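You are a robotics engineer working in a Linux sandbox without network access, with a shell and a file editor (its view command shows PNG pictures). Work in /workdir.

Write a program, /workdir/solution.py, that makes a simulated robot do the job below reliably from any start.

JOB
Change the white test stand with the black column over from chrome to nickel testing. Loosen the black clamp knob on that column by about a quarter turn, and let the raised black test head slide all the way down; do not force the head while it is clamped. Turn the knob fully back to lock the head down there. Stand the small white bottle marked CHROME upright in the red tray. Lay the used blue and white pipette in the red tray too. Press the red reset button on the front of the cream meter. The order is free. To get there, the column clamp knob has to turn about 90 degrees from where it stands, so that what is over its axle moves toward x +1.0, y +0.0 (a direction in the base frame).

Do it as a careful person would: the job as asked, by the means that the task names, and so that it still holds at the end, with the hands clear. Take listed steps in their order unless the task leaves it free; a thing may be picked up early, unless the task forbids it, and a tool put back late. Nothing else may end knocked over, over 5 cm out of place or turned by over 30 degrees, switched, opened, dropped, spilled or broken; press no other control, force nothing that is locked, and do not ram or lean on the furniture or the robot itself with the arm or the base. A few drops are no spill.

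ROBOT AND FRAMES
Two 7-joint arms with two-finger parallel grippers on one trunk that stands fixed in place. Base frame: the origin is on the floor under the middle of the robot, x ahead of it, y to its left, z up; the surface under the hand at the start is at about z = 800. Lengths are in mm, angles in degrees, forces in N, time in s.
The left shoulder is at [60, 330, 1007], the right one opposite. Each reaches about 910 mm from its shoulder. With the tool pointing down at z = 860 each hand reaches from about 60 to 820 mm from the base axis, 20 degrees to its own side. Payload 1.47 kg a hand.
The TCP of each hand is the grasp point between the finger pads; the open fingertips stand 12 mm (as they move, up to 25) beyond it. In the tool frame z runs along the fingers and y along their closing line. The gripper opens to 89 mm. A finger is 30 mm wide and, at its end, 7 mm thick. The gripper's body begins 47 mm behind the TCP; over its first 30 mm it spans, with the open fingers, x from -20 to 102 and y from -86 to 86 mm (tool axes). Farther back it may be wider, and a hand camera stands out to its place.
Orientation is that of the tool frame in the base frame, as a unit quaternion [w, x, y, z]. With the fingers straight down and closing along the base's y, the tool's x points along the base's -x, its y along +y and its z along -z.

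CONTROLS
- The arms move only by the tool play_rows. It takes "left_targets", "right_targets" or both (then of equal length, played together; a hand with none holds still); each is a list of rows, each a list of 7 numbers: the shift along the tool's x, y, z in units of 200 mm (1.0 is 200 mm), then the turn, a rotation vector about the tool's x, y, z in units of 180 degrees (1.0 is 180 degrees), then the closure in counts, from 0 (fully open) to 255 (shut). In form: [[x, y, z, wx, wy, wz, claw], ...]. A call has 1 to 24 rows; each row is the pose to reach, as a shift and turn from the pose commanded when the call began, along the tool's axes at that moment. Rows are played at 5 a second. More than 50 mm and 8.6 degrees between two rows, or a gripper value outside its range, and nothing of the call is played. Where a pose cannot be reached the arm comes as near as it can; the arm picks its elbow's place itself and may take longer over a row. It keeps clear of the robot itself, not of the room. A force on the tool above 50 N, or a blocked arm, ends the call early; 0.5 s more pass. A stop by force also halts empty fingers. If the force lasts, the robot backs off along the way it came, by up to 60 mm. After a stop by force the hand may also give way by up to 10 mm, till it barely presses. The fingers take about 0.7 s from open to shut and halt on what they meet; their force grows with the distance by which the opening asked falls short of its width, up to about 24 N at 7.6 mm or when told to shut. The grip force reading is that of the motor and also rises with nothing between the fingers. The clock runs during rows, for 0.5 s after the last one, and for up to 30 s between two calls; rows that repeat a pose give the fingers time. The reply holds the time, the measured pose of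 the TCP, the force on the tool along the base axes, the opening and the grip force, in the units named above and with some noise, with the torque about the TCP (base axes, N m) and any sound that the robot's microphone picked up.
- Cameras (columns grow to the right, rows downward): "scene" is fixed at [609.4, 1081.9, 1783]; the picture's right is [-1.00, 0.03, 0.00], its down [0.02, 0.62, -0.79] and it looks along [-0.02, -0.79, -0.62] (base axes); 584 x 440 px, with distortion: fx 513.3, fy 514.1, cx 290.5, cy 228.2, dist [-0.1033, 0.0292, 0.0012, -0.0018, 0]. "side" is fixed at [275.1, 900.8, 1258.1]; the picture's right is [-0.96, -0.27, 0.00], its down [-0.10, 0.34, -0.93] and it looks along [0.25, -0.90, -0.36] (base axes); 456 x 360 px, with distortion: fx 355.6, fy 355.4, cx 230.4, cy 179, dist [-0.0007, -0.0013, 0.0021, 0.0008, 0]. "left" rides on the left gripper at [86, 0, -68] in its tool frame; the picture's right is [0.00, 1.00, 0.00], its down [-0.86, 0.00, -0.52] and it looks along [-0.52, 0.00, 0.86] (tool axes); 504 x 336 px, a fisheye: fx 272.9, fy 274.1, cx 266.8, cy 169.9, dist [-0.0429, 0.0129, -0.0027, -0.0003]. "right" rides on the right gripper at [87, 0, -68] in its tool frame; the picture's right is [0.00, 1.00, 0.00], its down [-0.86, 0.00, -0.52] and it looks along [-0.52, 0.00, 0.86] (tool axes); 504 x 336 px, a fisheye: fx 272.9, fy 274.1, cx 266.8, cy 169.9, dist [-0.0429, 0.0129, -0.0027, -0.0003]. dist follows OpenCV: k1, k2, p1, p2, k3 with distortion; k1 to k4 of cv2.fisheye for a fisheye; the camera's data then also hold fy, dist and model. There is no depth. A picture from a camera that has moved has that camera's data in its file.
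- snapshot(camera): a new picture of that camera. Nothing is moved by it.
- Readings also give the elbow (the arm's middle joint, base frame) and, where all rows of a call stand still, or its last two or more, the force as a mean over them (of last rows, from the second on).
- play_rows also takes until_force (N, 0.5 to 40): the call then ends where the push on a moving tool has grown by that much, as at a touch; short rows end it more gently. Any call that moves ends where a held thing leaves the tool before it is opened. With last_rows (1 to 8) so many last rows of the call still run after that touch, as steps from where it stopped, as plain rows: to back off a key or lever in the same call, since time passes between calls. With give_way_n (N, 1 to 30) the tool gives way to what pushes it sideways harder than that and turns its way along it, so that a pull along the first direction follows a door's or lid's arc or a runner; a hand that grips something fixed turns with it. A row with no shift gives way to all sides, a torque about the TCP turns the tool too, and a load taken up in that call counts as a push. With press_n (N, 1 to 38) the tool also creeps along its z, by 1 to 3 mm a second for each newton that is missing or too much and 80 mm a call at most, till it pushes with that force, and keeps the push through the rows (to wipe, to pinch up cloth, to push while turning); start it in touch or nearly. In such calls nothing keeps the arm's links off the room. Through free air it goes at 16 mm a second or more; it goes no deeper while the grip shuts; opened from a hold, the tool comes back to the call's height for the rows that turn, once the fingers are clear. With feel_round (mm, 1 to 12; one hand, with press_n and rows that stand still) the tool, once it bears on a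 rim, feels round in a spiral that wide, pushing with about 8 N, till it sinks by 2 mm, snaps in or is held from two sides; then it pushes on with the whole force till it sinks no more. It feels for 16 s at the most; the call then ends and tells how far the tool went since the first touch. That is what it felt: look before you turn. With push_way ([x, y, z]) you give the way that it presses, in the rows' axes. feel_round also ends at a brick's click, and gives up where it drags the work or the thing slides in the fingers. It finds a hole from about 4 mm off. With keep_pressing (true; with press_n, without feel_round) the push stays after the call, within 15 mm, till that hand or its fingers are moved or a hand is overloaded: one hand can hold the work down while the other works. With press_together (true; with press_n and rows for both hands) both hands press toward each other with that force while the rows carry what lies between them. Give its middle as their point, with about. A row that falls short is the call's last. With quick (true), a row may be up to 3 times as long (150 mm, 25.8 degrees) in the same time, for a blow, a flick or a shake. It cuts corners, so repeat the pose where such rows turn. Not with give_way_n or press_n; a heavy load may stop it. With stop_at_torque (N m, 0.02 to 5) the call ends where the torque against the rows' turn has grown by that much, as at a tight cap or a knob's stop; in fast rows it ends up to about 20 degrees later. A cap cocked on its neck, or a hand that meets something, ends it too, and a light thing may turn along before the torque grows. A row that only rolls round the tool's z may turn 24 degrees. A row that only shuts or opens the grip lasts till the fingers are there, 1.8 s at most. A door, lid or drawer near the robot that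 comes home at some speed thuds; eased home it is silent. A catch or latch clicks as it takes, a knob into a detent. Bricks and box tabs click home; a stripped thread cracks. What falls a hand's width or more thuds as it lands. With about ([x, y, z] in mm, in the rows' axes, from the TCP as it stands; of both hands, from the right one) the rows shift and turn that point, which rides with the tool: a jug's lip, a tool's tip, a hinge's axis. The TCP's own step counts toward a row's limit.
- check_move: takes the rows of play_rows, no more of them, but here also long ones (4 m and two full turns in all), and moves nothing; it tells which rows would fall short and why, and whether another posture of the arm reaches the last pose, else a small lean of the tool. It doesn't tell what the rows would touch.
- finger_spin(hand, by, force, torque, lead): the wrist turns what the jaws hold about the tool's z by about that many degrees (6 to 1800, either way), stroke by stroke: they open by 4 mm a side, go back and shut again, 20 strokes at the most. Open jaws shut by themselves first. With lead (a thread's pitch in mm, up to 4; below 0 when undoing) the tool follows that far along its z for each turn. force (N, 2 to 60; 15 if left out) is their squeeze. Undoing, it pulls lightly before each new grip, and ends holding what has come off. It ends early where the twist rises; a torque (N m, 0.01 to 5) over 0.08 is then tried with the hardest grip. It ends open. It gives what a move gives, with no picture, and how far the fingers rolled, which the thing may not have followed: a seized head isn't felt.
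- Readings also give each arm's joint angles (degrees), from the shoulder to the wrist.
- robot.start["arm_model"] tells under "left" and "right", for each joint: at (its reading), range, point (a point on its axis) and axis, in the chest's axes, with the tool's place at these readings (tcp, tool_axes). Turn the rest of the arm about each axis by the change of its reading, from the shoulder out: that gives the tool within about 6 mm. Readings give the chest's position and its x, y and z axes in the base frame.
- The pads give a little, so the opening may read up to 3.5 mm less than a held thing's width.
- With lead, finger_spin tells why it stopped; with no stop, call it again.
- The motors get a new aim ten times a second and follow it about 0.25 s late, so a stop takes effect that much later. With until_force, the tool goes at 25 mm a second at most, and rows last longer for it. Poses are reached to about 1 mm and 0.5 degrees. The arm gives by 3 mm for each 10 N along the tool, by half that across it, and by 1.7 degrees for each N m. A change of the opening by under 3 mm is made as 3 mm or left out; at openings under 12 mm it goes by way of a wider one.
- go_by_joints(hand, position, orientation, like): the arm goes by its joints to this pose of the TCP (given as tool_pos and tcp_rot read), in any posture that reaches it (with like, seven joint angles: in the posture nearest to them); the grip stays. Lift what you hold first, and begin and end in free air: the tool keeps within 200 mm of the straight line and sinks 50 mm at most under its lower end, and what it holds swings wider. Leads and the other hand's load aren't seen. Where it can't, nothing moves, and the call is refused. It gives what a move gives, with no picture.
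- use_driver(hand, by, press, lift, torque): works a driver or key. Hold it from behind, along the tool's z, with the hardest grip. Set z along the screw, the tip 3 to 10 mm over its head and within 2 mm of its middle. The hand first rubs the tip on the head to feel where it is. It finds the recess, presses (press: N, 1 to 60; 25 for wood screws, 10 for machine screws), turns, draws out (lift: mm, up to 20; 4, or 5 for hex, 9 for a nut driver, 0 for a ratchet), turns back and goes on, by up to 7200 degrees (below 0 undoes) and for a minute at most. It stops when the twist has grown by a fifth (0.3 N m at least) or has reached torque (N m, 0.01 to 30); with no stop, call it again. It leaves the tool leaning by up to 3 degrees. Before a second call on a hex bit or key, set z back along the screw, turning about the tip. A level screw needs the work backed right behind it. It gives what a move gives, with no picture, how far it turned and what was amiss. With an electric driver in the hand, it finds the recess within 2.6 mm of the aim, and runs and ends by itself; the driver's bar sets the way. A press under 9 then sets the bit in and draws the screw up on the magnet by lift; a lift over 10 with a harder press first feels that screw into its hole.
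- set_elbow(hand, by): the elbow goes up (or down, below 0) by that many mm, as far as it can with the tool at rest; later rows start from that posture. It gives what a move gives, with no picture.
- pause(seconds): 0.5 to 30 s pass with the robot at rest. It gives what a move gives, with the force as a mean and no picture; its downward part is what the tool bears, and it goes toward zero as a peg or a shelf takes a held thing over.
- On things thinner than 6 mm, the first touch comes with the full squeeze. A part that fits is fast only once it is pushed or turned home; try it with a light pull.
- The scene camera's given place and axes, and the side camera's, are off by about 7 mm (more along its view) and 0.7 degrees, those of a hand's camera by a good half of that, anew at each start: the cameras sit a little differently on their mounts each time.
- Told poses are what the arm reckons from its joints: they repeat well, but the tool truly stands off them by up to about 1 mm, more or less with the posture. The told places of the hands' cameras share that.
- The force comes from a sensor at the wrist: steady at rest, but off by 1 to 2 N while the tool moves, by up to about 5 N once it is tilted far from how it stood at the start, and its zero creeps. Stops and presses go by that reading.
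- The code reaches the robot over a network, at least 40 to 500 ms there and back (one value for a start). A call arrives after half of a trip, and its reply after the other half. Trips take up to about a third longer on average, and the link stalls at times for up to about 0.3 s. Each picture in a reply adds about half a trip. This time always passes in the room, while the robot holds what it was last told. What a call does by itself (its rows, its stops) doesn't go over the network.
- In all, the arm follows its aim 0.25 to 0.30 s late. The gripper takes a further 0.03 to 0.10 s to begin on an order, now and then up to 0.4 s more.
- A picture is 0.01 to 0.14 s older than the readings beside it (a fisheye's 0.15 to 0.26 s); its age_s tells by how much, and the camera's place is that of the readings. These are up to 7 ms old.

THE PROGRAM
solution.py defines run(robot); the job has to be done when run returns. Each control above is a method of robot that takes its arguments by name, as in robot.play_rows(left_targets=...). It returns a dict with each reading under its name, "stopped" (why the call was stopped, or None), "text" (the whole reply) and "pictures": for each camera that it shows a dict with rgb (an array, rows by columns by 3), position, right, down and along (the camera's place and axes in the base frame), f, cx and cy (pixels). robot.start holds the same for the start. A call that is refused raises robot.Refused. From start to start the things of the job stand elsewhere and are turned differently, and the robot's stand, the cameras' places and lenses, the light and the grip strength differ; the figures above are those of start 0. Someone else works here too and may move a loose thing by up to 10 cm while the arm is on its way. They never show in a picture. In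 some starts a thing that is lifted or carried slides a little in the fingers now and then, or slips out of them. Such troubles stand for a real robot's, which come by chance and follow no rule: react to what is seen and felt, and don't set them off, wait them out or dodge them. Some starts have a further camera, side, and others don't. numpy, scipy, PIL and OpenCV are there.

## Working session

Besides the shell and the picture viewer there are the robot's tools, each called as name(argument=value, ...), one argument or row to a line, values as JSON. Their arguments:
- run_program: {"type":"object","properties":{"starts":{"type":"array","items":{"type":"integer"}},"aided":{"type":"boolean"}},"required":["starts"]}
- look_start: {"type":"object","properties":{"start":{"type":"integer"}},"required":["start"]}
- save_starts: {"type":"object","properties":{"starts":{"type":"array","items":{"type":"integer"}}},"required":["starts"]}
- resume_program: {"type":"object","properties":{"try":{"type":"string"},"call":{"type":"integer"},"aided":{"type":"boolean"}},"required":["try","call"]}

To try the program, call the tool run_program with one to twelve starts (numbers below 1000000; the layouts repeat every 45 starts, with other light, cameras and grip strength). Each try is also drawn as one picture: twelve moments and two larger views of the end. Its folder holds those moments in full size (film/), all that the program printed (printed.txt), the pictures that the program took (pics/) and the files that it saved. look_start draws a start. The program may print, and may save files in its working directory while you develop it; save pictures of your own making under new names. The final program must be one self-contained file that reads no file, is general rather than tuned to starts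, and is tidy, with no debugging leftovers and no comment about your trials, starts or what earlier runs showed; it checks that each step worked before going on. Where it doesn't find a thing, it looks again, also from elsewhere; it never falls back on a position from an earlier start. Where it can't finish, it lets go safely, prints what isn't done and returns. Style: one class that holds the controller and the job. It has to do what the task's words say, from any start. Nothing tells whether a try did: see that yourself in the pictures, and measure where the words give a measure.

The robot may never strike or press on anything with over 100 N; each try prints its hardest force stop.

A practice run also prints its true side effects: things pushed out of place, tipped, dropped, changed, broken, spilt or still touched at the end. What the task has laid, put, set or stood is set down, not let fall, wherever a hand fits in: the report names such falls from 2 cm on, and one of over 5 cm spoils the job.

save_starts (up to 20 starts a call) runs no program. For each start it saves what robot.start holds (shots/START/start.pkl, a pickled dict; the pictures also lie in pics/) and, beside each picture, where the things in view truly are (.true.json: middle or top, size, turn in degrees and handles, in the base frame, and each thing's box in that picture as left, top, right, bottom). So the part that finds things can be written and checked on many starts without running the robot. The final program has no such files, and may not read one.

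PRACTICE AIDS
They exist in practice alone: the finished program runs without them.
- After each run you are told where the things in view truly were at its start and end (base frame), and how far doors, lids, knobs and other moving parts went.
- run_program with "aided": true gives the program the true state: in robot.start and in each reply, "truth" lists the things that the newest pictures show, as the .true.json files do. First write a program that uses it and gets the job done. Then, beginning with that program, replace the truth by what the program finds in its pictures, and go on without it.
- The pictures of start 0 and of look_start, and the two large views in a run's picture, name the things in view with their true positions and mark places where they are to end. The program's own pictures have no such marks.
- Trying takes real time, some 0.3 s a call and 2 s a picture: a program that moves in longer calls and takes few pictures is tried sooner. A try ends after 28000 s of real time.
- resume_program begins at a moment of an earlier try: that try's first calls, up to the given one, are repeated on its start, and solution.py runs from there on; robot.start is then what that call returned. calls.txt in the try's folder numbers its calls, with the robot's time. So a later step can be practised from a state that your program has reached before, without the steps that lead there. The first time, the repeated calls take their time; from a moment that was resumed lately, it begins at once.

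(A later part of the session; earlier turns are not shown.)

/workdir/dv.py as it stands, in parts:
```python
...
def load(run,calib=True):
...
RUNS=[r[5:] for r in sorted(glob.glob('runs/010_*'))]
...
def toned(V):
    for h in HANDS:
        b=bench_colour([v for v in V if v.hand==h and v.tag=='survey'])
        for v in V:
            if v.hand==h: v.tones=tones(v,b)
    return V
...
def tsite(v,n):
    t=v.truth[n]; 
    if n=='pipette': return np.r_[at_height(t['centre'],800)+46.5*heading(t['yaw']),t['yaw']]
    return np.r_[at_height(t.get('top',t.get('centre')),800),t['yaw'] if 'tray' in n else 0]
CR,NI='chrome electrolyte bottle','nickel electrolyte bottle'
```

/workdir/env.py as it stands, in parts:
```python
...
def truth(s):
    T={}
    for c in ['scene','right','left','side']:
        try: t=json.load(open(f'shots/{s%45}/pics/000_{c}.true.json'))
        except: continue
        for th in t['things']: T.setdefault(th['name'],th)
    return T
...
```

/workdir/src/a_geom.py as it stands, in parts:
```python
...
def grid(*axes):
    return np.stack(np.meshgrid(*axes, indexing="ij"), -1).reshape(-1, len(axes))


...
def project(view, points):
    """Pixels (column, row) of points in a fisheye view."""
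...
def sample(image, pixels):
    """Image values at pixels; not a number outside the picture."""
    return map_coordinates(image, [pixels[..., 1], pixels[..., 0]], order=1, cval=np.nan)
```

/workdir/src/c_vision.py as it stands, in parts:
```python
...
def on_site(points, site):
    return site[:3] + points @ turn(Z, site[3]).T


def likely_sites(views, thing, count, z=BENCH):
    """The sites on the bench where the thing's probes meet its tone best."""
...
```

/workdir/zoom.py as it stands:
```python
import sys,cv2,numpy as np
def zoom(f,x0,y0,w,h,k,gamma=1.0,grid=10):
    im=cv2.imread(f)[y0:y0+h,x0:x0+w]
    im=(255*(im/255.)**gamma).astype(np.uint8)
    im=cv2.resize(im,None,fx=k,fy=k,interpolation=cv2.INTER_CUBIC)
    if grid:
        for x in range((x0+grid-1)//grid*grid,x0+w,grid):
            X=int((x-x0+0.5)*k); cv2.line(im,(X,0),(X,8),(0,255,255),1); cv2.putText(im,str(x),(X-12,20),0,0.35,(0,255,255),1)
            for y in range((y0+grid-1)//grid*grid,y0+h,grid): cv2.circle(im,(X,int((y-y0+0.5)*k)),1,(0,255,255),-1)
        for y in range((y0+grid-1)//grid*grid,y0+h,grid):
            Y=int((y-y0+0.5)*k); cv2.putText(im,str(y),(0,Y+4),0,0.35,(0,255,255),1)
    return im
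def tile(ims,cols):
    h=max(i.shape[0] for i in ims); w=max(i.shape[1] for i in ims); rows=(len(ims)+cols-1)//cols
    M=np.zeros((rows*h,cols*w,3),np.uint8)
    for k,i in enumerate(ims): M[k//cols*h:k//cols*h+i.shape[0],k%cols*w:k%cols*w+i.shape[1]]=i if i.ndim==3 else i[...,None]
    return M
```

```bash
cd /workdir && cat dv.py fake.py env.py t7.py t10.py
```

```text
import pickle,glob,time,sys
for f in sorted(glob.glob('src/[a-c]*.py')): exec(compile(open(f).read(),f,'exec'))
from zoom import tile
import env
DEBUG=True
np.set_printoptions(precision=1,suppress=True,linewidth=160)
def load(run,calib=True):
    V=[SimpleNamespace(**d) for d in pickle.load(open(f'runs/{run}/views.pkl','rb'))]
    for v in V: v.rgb=v.rgb.astype(np.float32)
    for v in V: v.told_focal=getattr(v,'told_focal',v.focal)
    if calib:
        import os
        f=f'runs/{run}/mounts.pkl'
        if calib==2 or not os.path.exists(f): pickle.dump(calibrate([v for v in V if v.tag=='survey']),open(f,'wb'))
        M=pickle.load(open(f,'rb')); V=[mounted(v,M[v.hand]) for v in V]
    return V
def bgr(v,k=1,gamma=1): 
    im=(255*(np.clip(v.rgb[:,:,::-1],0,255)/255)**gamma).astype(np.uint8)
    return cv2.resize(im,None,fx=k,fy=k,interpolation=cv2.INTER_CUBIC)
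def dots(im,v,P,k=1,col=(0,0,255),r=1):
    for u in project(v,np.reshape(P,(-1,3))): cv2.circle(im,tuple(np.round((u+.5)*k-.5).astype(int).tolist()),r,col,-1) if r else im.__setitem__((int(np.clip(round((u[1]+.5)*k-.5),0,im.shape[0]-1)),int(np.clip(round((u[0]+.5)*k-.5),0,im.shape[1]-1))),col)
    return im
def room(run): return env.shift(int(run.split('start')[1]))
RUNS=[r[5:] for r in sorted(glob.glob('runs/010_*'))]
def shots(n):
    st=pickle.load(open(f'shots/{n}/start.pkl','rb')); V=[]
    for h in HANDS:
        p=st['pictures'][h]; w,*q=st[h+'_tcp_rot']; tool=np.array(st[h+'_tool_pos']),Rotation.from_quat([*q,w]).as_matrix()
        v=SimpleNamespace(hand=h,tool=tool,opening=89,rgb=p['rgb'].astype(np.float32),focal=np.array([p['f'],p['fy']]),centre=np.array([p['cx'],p['cy']]),bend=np.r_[p['dist'][::-1],1],tag='survey',truth=env.truth(n))
        v.told_focal=v.focal; v.place,v.axes=tool[0]+tool[1]@CAMERA_PLACE,tool[1]@CAMERA_AXES; V.append(v)
    return V
def toned(V):
    for h in HANDS:
        b=bench_colour([v for v in V if v.hand==h and v.tag=='survey'])
        for v in V:
            if v.hand==h: v.tones=tones(v,b)
    return V
def tone_im(v,n,k=1): 
    t=v.tones[n]; im=cv2.cvtColor(np.clip(np.nan_to_num(t)*140+40,0,255).astype(np.uint8),cv2.COLOR_GRAY2BGR); im[np.isnan(t)]=(v.rgb[np.isnan(t)]*.5+[80,0,0]); return cv2.resize(im,None,fx=k,fy=k)
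def tsite(v,n):
    t=v.truth[n]; 
    if n=='pipette': return np.r_[at_height(t['centre'],800)+46.5*heading(t['yaw']),t['yaw']]
    return np.r_[at_height(t.get('top',t.get('centre')),800),t['yaw'] if 'tray' in n else 0]
CR,NI='chrome electrolyte bottle','nickel electrolyte bottle'
"""kinematic stand-in for the robot: checks plans offline"""
import pickle, json, numpy as np, copy
from scipy.spatial.transform import Rotation
import env
class Fake:
    class Refused(Exception): pass
    def __init__(s,S,n):
        s.S=S; s.n=n; s.start=pickle.load(open(f'shots/{n%45}/start.pkl','rb')); s.st=copy.deepcopy(s.start); s.A={h:S.arm_model(s.start,h) for h in S.HANDS}; s.rows=0; s.trace=[]
    def pose(s,h):
        w,*v=s.st[h+'_tcp_rot']; return np.array(s.st[h+'_tool_pos']),Rotation.from_quat([*v,w]).as_matrix()
    def set(s,h,p,R,q):
        s.st=dict(s.st); s.st[h+'_tool_pos']=list(p); s.st[h+'_tcp_rot']=list(Rotation.from_matrix(R).as_quat()[[3,0,1,2]]); s.st[h+'_joint angles']=list(q); s.trace.append((h,p,R,q))
    def play_rows(s,**k):
        for h in s.S.HANDS:
            if h+'_targets' not in k: continue
            rows=k[h+'_targets']; assert len(rows)<=24; p0,R0=s.pose(h); q=np.array(s.st[h+'_joint angles'])
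            for r in rows:
                p,R=p0+R0@np.array(r[:3])*200,R0@Rotation.from_rotvec(np.array(r[3:6])*np.pi).as_matrix(); pp,RR=s.pose(h)
                assert np.linalg.norm(p-pp)<50 and np.degrees(Rotation.from_matrix(RR.T@R).magnitude())<8.6
                q=s.S.inverse(s.A[h],(p,R),q,40); assert q is not None,('unreachable',h,p); s.set(h,p,R,q); s.rows+=1
        return s.st
    def go_by_joints(s,hand,position,orientation,like):
        w,*v=orientation; R=Rotation.from_quat([*v,w]).as_matrix(); q=s.S.inverse(s.A[hand],(np.array(position),R),np.array(like,float),100); s.set(hand,np.array(position),R,q); return s.st
    def snapshot(s,camera): return {'pictures':s.start['pictures'],'truth':list(env.truth(s.n).values())}
if __name__=='__main__':
    import solution as S,os,time
    S.Dev.save=lambda s:None
    for n in range(45):
        f=Fake(S,n); t=time.time()
        try: S.run(f); print(n,'ok rows',f.rows,'%.1f'%(time.time()-t))
        except Exception as e: print(n,repr(e))
from lib import *
def truth(s):
    T={}
    for c in ['scene','right','left','side']:
        try: t=json.load(open(f'shots/{s%45}/pics/000_{c}.true.json'))
        except: continue
        for th in t['things']: T.setdefault(th['name'],th)
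    return T
def shift(s): return np.array(truth(s)['column clamp knob']['centre'])-[851,-174,1007]
from dv import *
np.set_printoptions(precision=1)
for r in RUNS:
    V=toned(load(r)); S=[v for v in V if v.tag=='survey']; t=time.time(); d=room(r)
    out=[]
    for s in likely_sites(S,BEAKER,7):
        f,q=fit(S,BEAKER,s,(10,10,0,0)); out.append('%.2f%s'%(q,(f[:2]-d[:2]).astype(int)))
    print(r,*out)
    for th,T,reach,z in ((PANEL,np.r_[d+[628.2,-7.3,800],-1.7],(14,14,0,5),800),(HEAD,np.r_[d+[851,-173,1007],0],(16,16,16,8),1007),(TRAY,tsite(V[-1],'reject tray'),(24,24,0,8),800)):
        out=[]
        for s in likely_sites(S,th,2,z):
            f,q=fit(S,th,s,reach); e=f-T; e[3]=(e[3]+90)%180-90; out.append('%.2f%s'%(q,e))
        print('    ',*out,end=' |')
    print()
    K=[v for v in V if v.tag=='knob']; T=np.r_[d+[851,-173,1007],0]
    for sel in ([0,1],[0,1,2],[1,2],[0,1,2,3]):
        f,q=fit([K[i] for i in sel],HEAD,T+[4,-5,3,2],(8,8,8,4)); print('    K %.2f'%q,f-T,end='')
    T=np.r_[d+[619,-7,860.5],0]; f,q=fit([v for v in V if v.tag=='button']+S,BUTTON,T+[3,-2,2,0],(6,6,6,0)); print('  B %.2f'%q,f-T,'%.1fs'%(time.time()-t))
from dv import *
for r in RUNS:
    V=toned(load(r)); out=[]
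    for v in V:
        if v.tag[:3] in ('lab','top'):
            i=int(v.tag[-1]); n=(NI,CR)[i]; s,q=fit([v],BOTTLE,tsite(v,n)+[3,-2,0,0],(8,8,0,0)); m,az,sc=read_label(v,s)
            e=(az-(v.truth[n]['yaw']-90+27)+180)%360-180; a,b=(sc.get(k,0) for k in (('nickel','chrome'),('chrome','nickel'))[i])
            out.append('%s %.2f %4d %.2f/%.2f'%(v.tag[0],m,e,a,b))
    print(r[-2:],' | '.join(out))
cv2.imwrite('v/a.png',cv2.resize(np.vstack([lettering(*COMMON_LINES,METAL_LINES[k])[:,130:420] for k in METAL_LINES]),None,fx=2,fy=2))
```

```bash
cd /workdir && cat kn.py e3.py e4.py tab2.py && python3 tab2.py
```

```text
def kframe(th,lam=10):
    th,lam=np.radians([th,lam]); u=np.array([np.cos(th),0,-np.sin(th)]); y=np.array([0,1.,0])
    return frame(np.cos(lam)*u-np.sin(lam)*y,np.sin(lam)*u+np.cos(lam)*y)
GRIP=np.array([-7,0,11.])
def kpose(K,th,back=0,side=0):
    R=kframe(th); return K-R@(GRIP+[0,0,back])+[0,side,0],R
def state(c,tag):
    r=c.r.snapshot(camera='scene'); T=r['truth']; T=T['things'] if isinstance(T,dict) else T; T={t['name']:t for t in T}; l=c.last
    g=lambda n: T[n]['now'] if n in T else None
    print(tag,'t',l['time_s'],'knob',g('column clamp knob'),'head',g('test head'),'p',l['right_tool_pos'],'F',l['right_force'],'M',l['right_moment'],'w',l['right_gripper_width'],l['right_gripper_force'],l['stopped'] or '',[x for x in l['text'].split('\n') if 'sound' in x or 'hear' in x] or '')
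    return T
def turn(c,deg,step=3,**k):
    a=kframe(0).T@[0,1,0]; n=int(np.ceil(abs(deg)/step))
    rows=[[0,0,0,*map(float,a*deg*i/n/180),c.claw['right']] for i in range(1,n+1)]
    c.last=c.r.play_rows(right_targets=rows+[rows[-1]]*2,about=[float(v) for v in GRIP],**k)
def shift(c,d,step=5,**k):
    R=c.pose('right')[1]; d=R.T@np.array(d,float); n=int(np.ceil(np.linalg.norm(d)/step))
    rows=[[*map(float,d*i/n/200),0,0,0,c.claw['right']] for i in range(1,n+1)]
    c.last=c.r.play_rows(right_targets=rows+[rows[-1]]*2,**k)
def still(c,n=3): c.last=c.r.play_rows(right_targets=[[0,0,0,0,0,0,c.claw['right']]]*n)
def run(robot):
    c=Ctl(robot); h='right'
    c.move('left',[300,400,1200],DOWN)
    K=np.array([851.,-173,1007])
    p,R=kpose(K,35,150); c.joints(h,p+[0,0,60],R,like=[20,20,0,100,-60,25,-25])
    c.grip(h,140)
    c.move(h,*kpose(K,0,70))
    c.move(h,*kpose(K,0),step=10); still(c)
    c.grip(h,255); turn(c,45); state(c,'turn')
    c.grip(h,140)
    c.move(h,*kpose(K,0),step=5,astep=5); still(c)
    c.grip(h,255); turn(c,45); state(c,'turn')
    shift(c,[0,0,-80],step=5,until_force=8); still(c); state(c,'down')
    for i in range(7):
        shift(c,[0,0,-2],step=1); state(c,'down')
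        if c.last['right_force'][2]>8: break
    shift(c,[0,0,1],step=1); state(c,'up')
    turn(c,-35); state(c,'turn')
    K=K-[0,0,90]
    c.grip(h,140); still(c); state(c,'open');c.snap(h)
    c.move(h,*kpose(K,45),step=5,astep=5); still(c)
    c.grip(h,255); turn(c,-35); state(c,'turn')
    c.grip(h,140)
    c.move(h,*kpose(K,45),step=5,astep=5); still(c)
    c.grip(h,255); state(c,'shut')
    turn(c,-33,step=1.5,stop_at_torque=0.25); state(c,'turn'); print(np.degrees(np.arcsin(-c.pose(h)[1][2,2]/np.cos(np.radians(10))))); still(c); state(c,'still')
    turn(c,-3,step=1.5); state(c,'turn')
    turn(c,-3,step=1.5); state(c,'turn')
    c.grip(h,140); still(c); state(c,'open')
    c.move(h,*kpose(K,30,60,10),step=10); c.snap(h)
    c.move(h,*kpose(K,35,150,10),step=10); c.snap(h)
def T(c):
    r=c.r.snapshot(camera='right'); T=r['truth']; T=T['things'] if isinstance(T,dict) else T; return {t['name']:t for t in T}
def run(robot):
    c=Ctl(robot); h='right'
    c.move('left',[300,450,1200],DOWN)
    B=np.array([437.,-163,847]); N=np.array([452.,-280,847])
    for tgt,yaws in ((B,(0,-45,-90,-135,-180,-225,-270,-315)),):
        for yaw in yaws:
            R=rot([0,0,1],yaw)@rot([0,1,0],-12)@DOWN
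            cam=tgt+rot([0,0,1],yaw)@[-105,0,70]
            if yaw==0: c.move(h,cam-R@CAM_P+[0,0,80],R)
            p=cam-R@CAM_P; p[2]=max(p[2],930)
            c.move(h,p,R); still(c,2); c.snap(h)
    c.move(h,[400,-170,1050])
    c.joints(h,[400,-200,1100],DOWN,like=robot.start['right_joint angles'])
    for yaw in (-10,-30):
        R=rot([0,0,1],yaw)@rot([0,1,0],-40)@DOWN; cam=N+rot([0,0,1],yaw)@[-135,0,45]
        c.move(h,cam-R@CAM_P+[0,0,40],R); c.move(h,cam-R@CAM_P,R); still(c,2); c.snap(h); c.show(h)
    c.move(h,[400,-200,1050],DOWN)
    b=np.array([522.,-9,864]); n=unit([0.99,-0.03,-0.13])
    R=rot([0,1,0],-32)@DOWN; tip=np.array([-14,0,21.5])
    c.move(h,b-60*n-R@tip+[0,0,80],R); c.move(h,b-60*n-R@tip+[0,0,20],R); still(c,2); print(T(c).get('reset button'))
    c.grip(h,255); c.move(h,b-12*n-R@tip+[0,1.5,0],R,step=10); still(c); c.show(h); c.snap(h)
    for i in range(12):
        shift(c,n*(8 if i==0 else 1),step=1); c.show(h); print(T(c).get('reset button',{}).get('now'),[x for x in c.last['text'].split('\n') if not x.startswith(('left','right','chest','time'))])
        if c.last['right_force'][0]<-7: break
    shift(c,-n*30); c.grip(h,0); c.move(h,b-60*n-R@tip+[0,0,20],R); still(c,2); c.snap(h)
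from env import *
for s in range(45):
    T=truth(s); st=pickle.load(open(f'shots/{s}/start.pkl','rb'))
    g=lambda n,k='centre': tuple(int(v) for v in T[n][k][:2]) if n in T else None
    y=lambda n: int(T[n]['yaw']) if n in T else None
    print(s,'d',shift(s)[:2].astype(int),'Cr',g('chrome electrolyte bottle'),y('chrome electrolyte bottle'),'pip',g('pipette'),y('pipette'),'tray',g('reject tray','top'),y('reject tray'),'L',np.round(st['left_tool_pos']).astype(int),'R',np.round(st['right_tool_pos']).astype(int))
0 d [0 0] Cr (533, -157) 48 pip (550, -11) 89 tray (485, 281) 95 L [ 306   94 1266] R [ 365 -142 1169]
1 d [  0 100] Cr (688, -372) 33 pip (470, -77) 1 tray (465, 290) -90 L [ 356  163 1196] R [ 363 -146 1193]
2 d [-50   0] Cr (399, -532) 87 pip (444, -134) 51 tray (415, 190) -90 L [ 316   53 1260] R [ 422 -277 1188]
3 d [0 0] Cr (667, -525) 21 pip (429, -90) 96 tray (463, 225) -82 L [ 378  101 1174] R [ 343 -188 1265]
4 d [-50 100] Cr (582, -420) -128 pip (396, 60) -127 tray (490, 480) 82 L [ 333  205 1216] R [ 363 -148 1189]
5 d [-50  50] Cr (473, -149) 107 pip (441, -30) 179 tray (400, 219) 88 L [ 368  132 1201] R [ 340 -193 1160]
6 d [-50  50] Cr (595, -378) -112 pip (415, 0) 156 tray (482, 420) 167 L [ 357  162 1158] R [ 349 -177 1173]
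7 d [0 0] Cr (498, -544) 94 pip (474, -92) -16 tray (476, 391) 10 L [ 384   80 1160] R [ 347 -182 1227]
8 d [-100   50] Cr (533, -450) -148 pip (346, -149) 95 tray (424, 437) -27 L [ 371  126 1238] R [ 369 -130 1175]
9 d [-100    0] Cr (289, -393) -86 pip (428, -71) -87 tray (365, 190) -90 L [ 316   56 1258] R [ 340 -194 1233]
10 d [-100   50] Cr (444, -95) 36 pip (386, 64) 30 tray (396, 404) -90 L [ 364  142 1251] R [ 357 -160 1232]
11 d [-100    0] Cr (308, -483) -91 pip (394, -101) -113 tray (358, 161) -92 L [ 387   61 1198] R [ 327 -215 1173]
12 d [-100    0] Cr (299, -325) 6 pip (382, -148) -94 tray (365, 190) -90 L [ 458   71 1166] R [ 324 -220 1219]
13 d [-50 100] Cr (353, -381) -27 pip (443, -16) -28 tray (393, 233) -85 L [ 365  142 1221] R [ 348 -180 1240]
14 d [-100   50] Cr (552, -437) -29 pip (407, 51) 179 tray (365, 240) -90 L [ 372  123 1163] R [ 363 -146 1186]
15 d [-50  50] Cr (379, -283) 173 pip (376, -67) -107 tray (402, 193) -85 L [ 376  108 1234] R [ 348 -177 1183]
16 d [0 0] Cr (452, -278) -52 pip (460, -77) -159 tray (484, 286) 84 L [ 376  109 1226] R [ 348 -180 1241]
17 d [-50   0] Cr (370, -289) 129 pip (399, -143) -133 tray (415, 190) -90 L [ 305   99 1262] R [ 348 -180 1176]
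18 d [-50   0] Cr (676, -479) -7 pip (455, -81) 141 tray (434, 343) 2 L [ 381   90 1196] R [ 360 -153 1182]
19 d [-50  50] Cr (365, -443) 66 pip (332, -44) 94 tray (399, 305) -101 L [ 357  161 1181] R [ 355 -166 1162]
20 d [-50 100] Cr (328, -99) -109 pip (465, 79) -95 tray (414, 398) 99 L [ 333  206 1240] R [ 295 -506 1251]
21 d [-100   50] Cr (297, -213) 3 pip (371, -34) -112 tray (365, 240) -90 L [ 376  109 1213] R [ 359 -157 1239]
22 d [-100    0] Cr (437, -163) -73 pip (378, -37) -163 tray (380, 379) -20 L [ 376  110 1169] R [ 350 -176 1186]
23 d [  0 100] Cr (403, -423) -69 pip (436, -98) 97 tray (451, 363) -77 L [ 367  138 1169] R [ 356 -162 1257]
24 d [-50 100] Cr (341, -342) -163 pip (334, -53) 101 tray (429, 515) -79 L [ 341  193 1161] R [ 294 -508 1256]
25 d [-50  50] Cr (679, -355) 78 pip (325, 9) 85 tray (431, 289) -97 L [ 358  160 1170] R [ 344 -190 1234]
26 d [ 0 50] Cr (544, -509) -171 pip (425, -109) 109 tray (465, 240) -90 L [ 366  138 1253] R [ 353 -169 1194]
27 d [-50  50] Cr (655, -401) 115 pip (389, -108) -150 tray (415, 240) -90 L [ 368  132 1229] R [ 330 -211 1214]
28 d [0 0] Cr (705, -434) 51 pip (456, -169) 10 tray (468, 217) -111 L [ 379   99 1177] R [ 322 -223 1216]
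29 d [-50  50] Cr (341, -390) -126 pip (356, -207) 62 tray (401, 301) 110 L [ 361  152 1193] R [ 350 -176 1251]
30 d [-50 100] Cr (363, -320) 144 pip (334, 16) -77 tray (440, 460) -9 L [ 360  156 1246] R [ 370 -125 1183]
31 d [-50  50] Cr (511, -493) -127 pip (386, -138) 65 tray (393, 155) 98 L [ 311   78 1259] R [ 352 -170 1236]
32 d [ 0 50] Cr (705, -429) -48 pip (466, -170) 95 tray (451, 198) -87 L [ 381   95 1184] R [ 345 -187 1172]
33 d [-50 100] Cr (390, -397) 45 pip (462, 34) -134 tray (406, 373) -111 L [ 362  150 1229] R [ 377 -106 1167]
34 d [-100    0] Cr (297, -395) -105 pip (310, -143) -63 tray (359, 250) 171 L [ 388   54 1237] R [ 346 -184 1199]
35 d [-100  100] Cr (455, -478) 121 pip (323, 99) 2 tray (346, 308) 91 L [ 369  130 1173] R [ 362 -151 1244]
36 d [-50   0] Cr (628, -508) -69 pip (440, -58) 171 tray (381, 145) 90 L [ 385   70 1167] R [ 332 -207 1200]
37 d [  0 100] Cr (422, -273) -94 pip (431, -21) 136 tray (539, 462) 10 L [ 398  237 1217] R [ 308  -89 1242]
38 d [-50  50] Cr (468, -62) -150 pip (371, -74) -83 tray (415, 304) 87 L [ 365  143 1234] R [ 356 -163 1218]
39 d [-50 100] Cr (587, -395) -76 pip (406, 49) 41 tray (447, 321) 92 L [ 344  189 1218] R [ 352 -172 1205]
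40 d [-50  50] Cr (507, -78) -135 pip (355, -67) 75 tray (380, 262) -92 L [ 353  168 1239] R [ 368 -132 1162]
41 d [  0 100] Cr (557, -448) 140 pip (431, 39) -72 tray (445, 351) -94 L [ 343  190 1227] R [ 277 -528 1234]
42 d [-100  100] Cr (293, -324) -34 pip (363, -81) -159 tray (373, 421) -92 L [ 365  144 1161] R [ 375 -112 1182]
43 d [-50  50] Cr (629, -350) 6 pip (370, 12) -28 tray (415, 375) -178 L [ 303  102 1253] R [ 353 -170 1234]
44 d [0 0] Cr (386, -214) 30 pip (442, -13) -98 tray (534, 421) 1 L [ 368  134 1243] R [ 354 -168 1223]
```

View /workdir/start0/pics/000_scene.png

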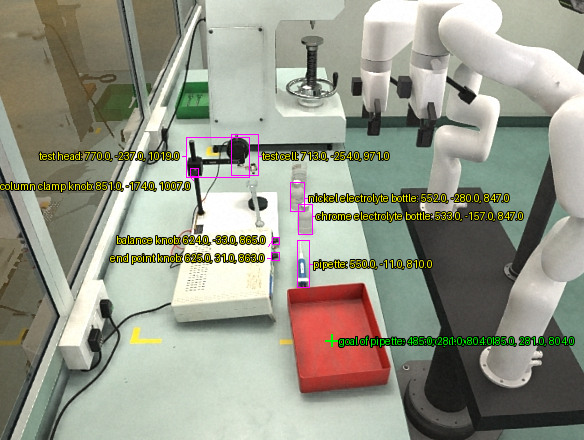

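```bash
cd /workdir && python3 - <<'E'
import re
s=open('t7.py').read()
s=s.replace("""    out=[]
    for s in likely_sites(S,BEAKER,7):
        f,q=fit(S,BEAKER,s,(10,10,0,0)); out.append('%.2f%s'%(q,(f[:2]-d[:2]).astype(int)))
    print(r,*out)
""","    print(r)\n")
s=s.replace("(TRAY,tsite","(TRAY,tsite")
open('t7.py','w').write(s)
E
python3 t7.py; python3 -c "
import env,json
T=env.truth(0)
for k,v in T.items(): print(k,{a:b for a,b in v.items() if a not in ('name','box')})"
```

```text
010_start52
     0.48[-0.4  1.1  0.  -0.1] 0.39[ 0.5 21.9  0.   0.2] |     0.55[16.5 -1.7 -8.1 -0.5] 0.55[16.4 -1.7 -8.1 -0.5] |     0.70[-1.4  0.2  0.   0.4] 0.34[ 27.9  40.3   0.  -89.5] |
    K 0.77 [-0.2  0.3 -0.2 -0.4]    K 0.82 [-0.7  1.   0.3 -0.3]    K 0.85 [-0.9  1.2  0.3 -0.2]    K 0.84 [-0.7  1.   0.3 -0.4]  B 0.55 [ 3.4  0.1 -1.6  0. ] 4.0s
010_start56
     0.34[-1.4  0.1  0.  -0.3] 0.25[ 0.5 48.5  0.  -0. ] |     0.48[ 4.2 -2.7  0.  -2.8] 0.48[ 4.3 -2.7  0.1 -2.8] |     0.65[-0.2 -0.3  0.  -0. ] 0.40[-32.3  36.6   0.  -89.7] |
    K 0.80 [ 0.2 -1.5 -1.7 -0.2]    K 0.85 [-0.4 -0.5 -1.  -0.4]    K 0.87 [-0.5 -0.4 -0.8 -0.1]    K 0.86 [-0.4 -0.3 -0.6 -0.5]  B 0.59 [ 2.9 -0.4 -1.5  0. ] 3.0s
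010_start71
     0.38[1.9 0.  0.  0.4] 0.29[ 1.2 46.7  0.  -0. ] |     0.48[16.8 -4.2 -2.9 -5.9] 0.25[-25.8  36.6   0.3  14. ] |     0.68[ 0.8 -0.1  0.   0. ] 0.30[ 33.9 -36.    0.   89.8] |
    K 0.77 [ 0.4 -0.4 -0.5 -0.3]    K 0.82 [-0.7  1.3  0.6 -0.3]    K 0.84 [-1.   2.   0.8 -0.5]    K 0.84 [-0.7  1.4  0.6 -0.2]  B 0.54 [ 3.6 -0.6 -1.3  0. ] 3.3s
010_start75
     0.39[-1.6  0.2  0.  -0.6] 0.30[ 0.4 47.2  0.  -0.1] |     0.48[ 1.2 -1.4 -0.3 -0.8] 0.50[ 3.5 -1.2 -1.7 -0.4] |     0.74[-0.  -0.9  0.  -0.1] 0.26[-40.9 -28.2   0.   89.8] |
    K 0.77 [-0.1  0.4 -0.7 -0.3]    K 0.82 [-0.4  1.  -0.2 -0.5]    K 0.85 [-0.6  1.2 -0.2 -0.5]    K 0.84 [-0.4  0.9 -0.3 -0.4]  B 0.56 [ 2.8 -0.1 -1.4  0. ] 2.9s
010_start80
     0.34[-0.5  0.2  0.  -0. ] 0.27[ 0.9 47.   0.   0.2] |     0.43[11.9 -1.3  0.8 -6.3] 0.22[99.3 66.8 -7.4  7.4] |     0.67[ 0.5 -0.5  0.  -0. ] 0.67[ 0.5 -0.5  0.  -0. ] |
    K 0.75 [ 0.5 -1.  -0.4 -0.2]    K 0.82 [ 0.6 -1.5 -0.7 -0.2]    K 0.86 [ 0.6 -1.6 -0.7 -0.3]    K 0.83 [ 0.4 -1.3 -0.6 -0.1]  B 0.54 [ 3.7 -0.5 -0.8  0. ] 2.9s
010_start83
     0.39[-1.5  0.3  0.  -0.3] 0.31[ 0.4 47.7  0.   0.2] |     0.49[ 18.   -3.2 -10.5  -0.5] 0.50[17.  -3.  -9.7 -0.5] |     0.71[-0.4 -0.8  0.  -0.2] 0.32[ 28.9 -38.1   0.  -89.9] |
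    K 0.77 [-0.4  1.1 -0.4 -0.4]    K 0.83 [-0.3  0.9 -0.5 -0.4]    K 0.87 [-0.3  0.9 -0.6 -0.5]    K 0.86 [-0.6  1.  -0.5 -0.3]  B 0.61 [ 3.1 -0.2 -1.6  0. ] 2.9s
010_start86
     0.40[ 2.8 -0.3  0.   0.3] 0.28[ 2.4 46.9  0.  -1.7] |     0.35[17.5 -2.9 -5.3 -3.9] 0.38[25.6 -3.2 -8.4 -5.2] |     0.68[ 1.6 -0.2  0.   0.3] 0.68[ 1.6 -0.2  0.   0.3] |
    K 0.79 [-0.6  1.   0.1 -0.7]    K 0.82 [-0.7  1.1 -0.  -0.4]    K 0.84 [-0.8  1.3  0.  -0.4]    K 0.85 [-0.9  1.3 -0.  -0.4]  B 0.57 [ 4.2 -0.3 -0.2  0. ] 2.8s
010_start89
     0.40[ 1.3 -0.1  0.   0.5] 0.28[-0.1 48.5  0.  -1.8] |     0.53[ 23.3  -5.6 -12.7   1.2] 0.42[14.1 -3.6 -1.6 -6.3] |     0.73[-0.  -0.3  0.  -0. ] 0.34[ 35.1  34.7   0.  -89.9] |
    K 0.75 [ 0.4 -0.7  0.2 -0.4]    K 0.81 [-0.  -0.   0.5 -0.3]    K 0.84 [-0.3  0.4  0.6 -0.3]    K 0.81 [-0.3  0.3  0.6 -0.3]  B 0.50 [ 3.5 -0.3 -0.7  0. ] 2.7s
column clamp knob {'centre': [851.0, -174.0, 1007.0], 'handles': [[851.0, -173.0, 1007.0]], 'moves': 'turns', 'axis': [0.0, 1.0, 0.0], 'pivot': [851.0, -185.0, 1007.0], 'now': 0.0, 'shut_open': [0.0, 180.0]}
test head {'centre': [770.0, -237.0, 1019.0], 'handles': [[728.0, -256.0, 1027.0]], 'moves': 'slides', 'axis': [0.0, 0.0, 1.0], 'now': 90.0, 'shut_open': [0.0, 100.0]}
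chrome electrolyte bottle {'centre': [533.0, -157.0, 847.0], 'size': [44.0, 44.0, 94.0], 'yaw': 48.0, 'tilt': 0, 'foot_top_z': [800.0, 894.0]}
reject tray {'top': [485.0, 281.0, 804.0], 'size': [264.0, 194.0], 'yaw': 95.0}
pipette {'centre': [550.0, -11.0, 810.0], 'size': [205.0, 32.0, 22.0], 'yaw': 89.0, 'tilt': 0, 'foot_top_z': [799.0, 822.0]}
bottle cap {'centre': [533.0, -157.0, 888.0], 'size': [24.0, 24.0, 18.0], 'yaw': 48.0, 'tilt': 0, 'foot_top_z': [879.0, 897.0]}
nickel electrolyte bottle {'centre': [552.0, -280.0, 847.0], 'size': [44.0, 44.0, 94.0], 'yaw': -123.0, 'tilt': 0, 'foot_top_z': [800.0, 894.0]}
balance knob {'centre': [624.0, -33.0, 865.0], 'handles': [[619.0, -33.0, 865.0]], 'moves': 'turns', 'axis': [0.99, -0.03, -0.13], 'pivot': [628.0, -33.0, 864.0], 'now': 0.0, 'shut_open': [-120.0, 120.0]}
test cell {'centre': [713.0, -254.0, 971.0], 'handles': [[728.0, -254.0, 1074.0]], 'moves': 'slides', 'axis': [0.0, 0.0, 1.0], 'now': -2.0, 'shut_open': [-2.0, 4.0]}
end point knob {'centre': [625.0, 31.0, 863.0], 'handles': [[621.0, 32.0, 864.0]], 'moves': 'turns', 'axis': [0.99, -0.03, -0.13], 'pivot': [630.0, 31.0, 863.0], 'now': 0.0, 'shut_open': [-60.0, 60.0]}
right tilt foot {'centre': [627.0, -43.0, 819.0], 'moves': 'turns', 'axis': [-0.03, -1.0, 0.0], 'pivot': [632.0, -43.0, 833.0], 'now': -0.0, 'shut_open': [0.0, 95.0]}
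```

```bash
cd /workdir && cat > t11.py <<'E'
from dv import *
ims=[]
for r in RUNS:
    V=toned(load(r)); P=[v for v in V if v.tag=='pip']; S=[v for v in V if v.tag=='survey']
    s=tsite(V[-1],'pipette')
    g=grid(np.arange(-30,30.1,.5),np.arange(-170,170,.5),[11])[:,[1,0,2]]
    row=[]
    for v in P[:1]+S[-2:-1]:
        px=project(v,on_site(g,s))
        im=np.stack([np.nan_to_num(sample(v.rgb[:,:,c],px)) for c in (2,1,0)],-1).reshape(121,-1,3).astype(np.uint8)
        row.append(im)
    ims.append(np.hstack(row+[row[0]]*(2-len(row))))
    moved=[(n,np.round(np.array(V[-1].truth[n].get('centre',V[-1].truth[n].get('top')))-V[1].truth[n].get('centre',V[1].truth[n].get('top'))).tolist()) for n in ('pipette',CR,NI,'reject tray') if n in V[1].truth]
    print(r,[m for m in moved if np.abs(m[1]).max()>2])
cv2.imwrite('v/a.png',np.vstack(ims))
E
python3 t11.py
```

```text
010_start52 []
010_start56 [('reject tray', [0.0, 0.0, -26.0])]
010_start71 []
010_start75 []
010_start80 [('reject tray', [0.0, 0.0, -26.0])]
010_start83 [('reject tray', [0.0, 0.0, -26.0])]
010_start86 []
010_start89 []
```

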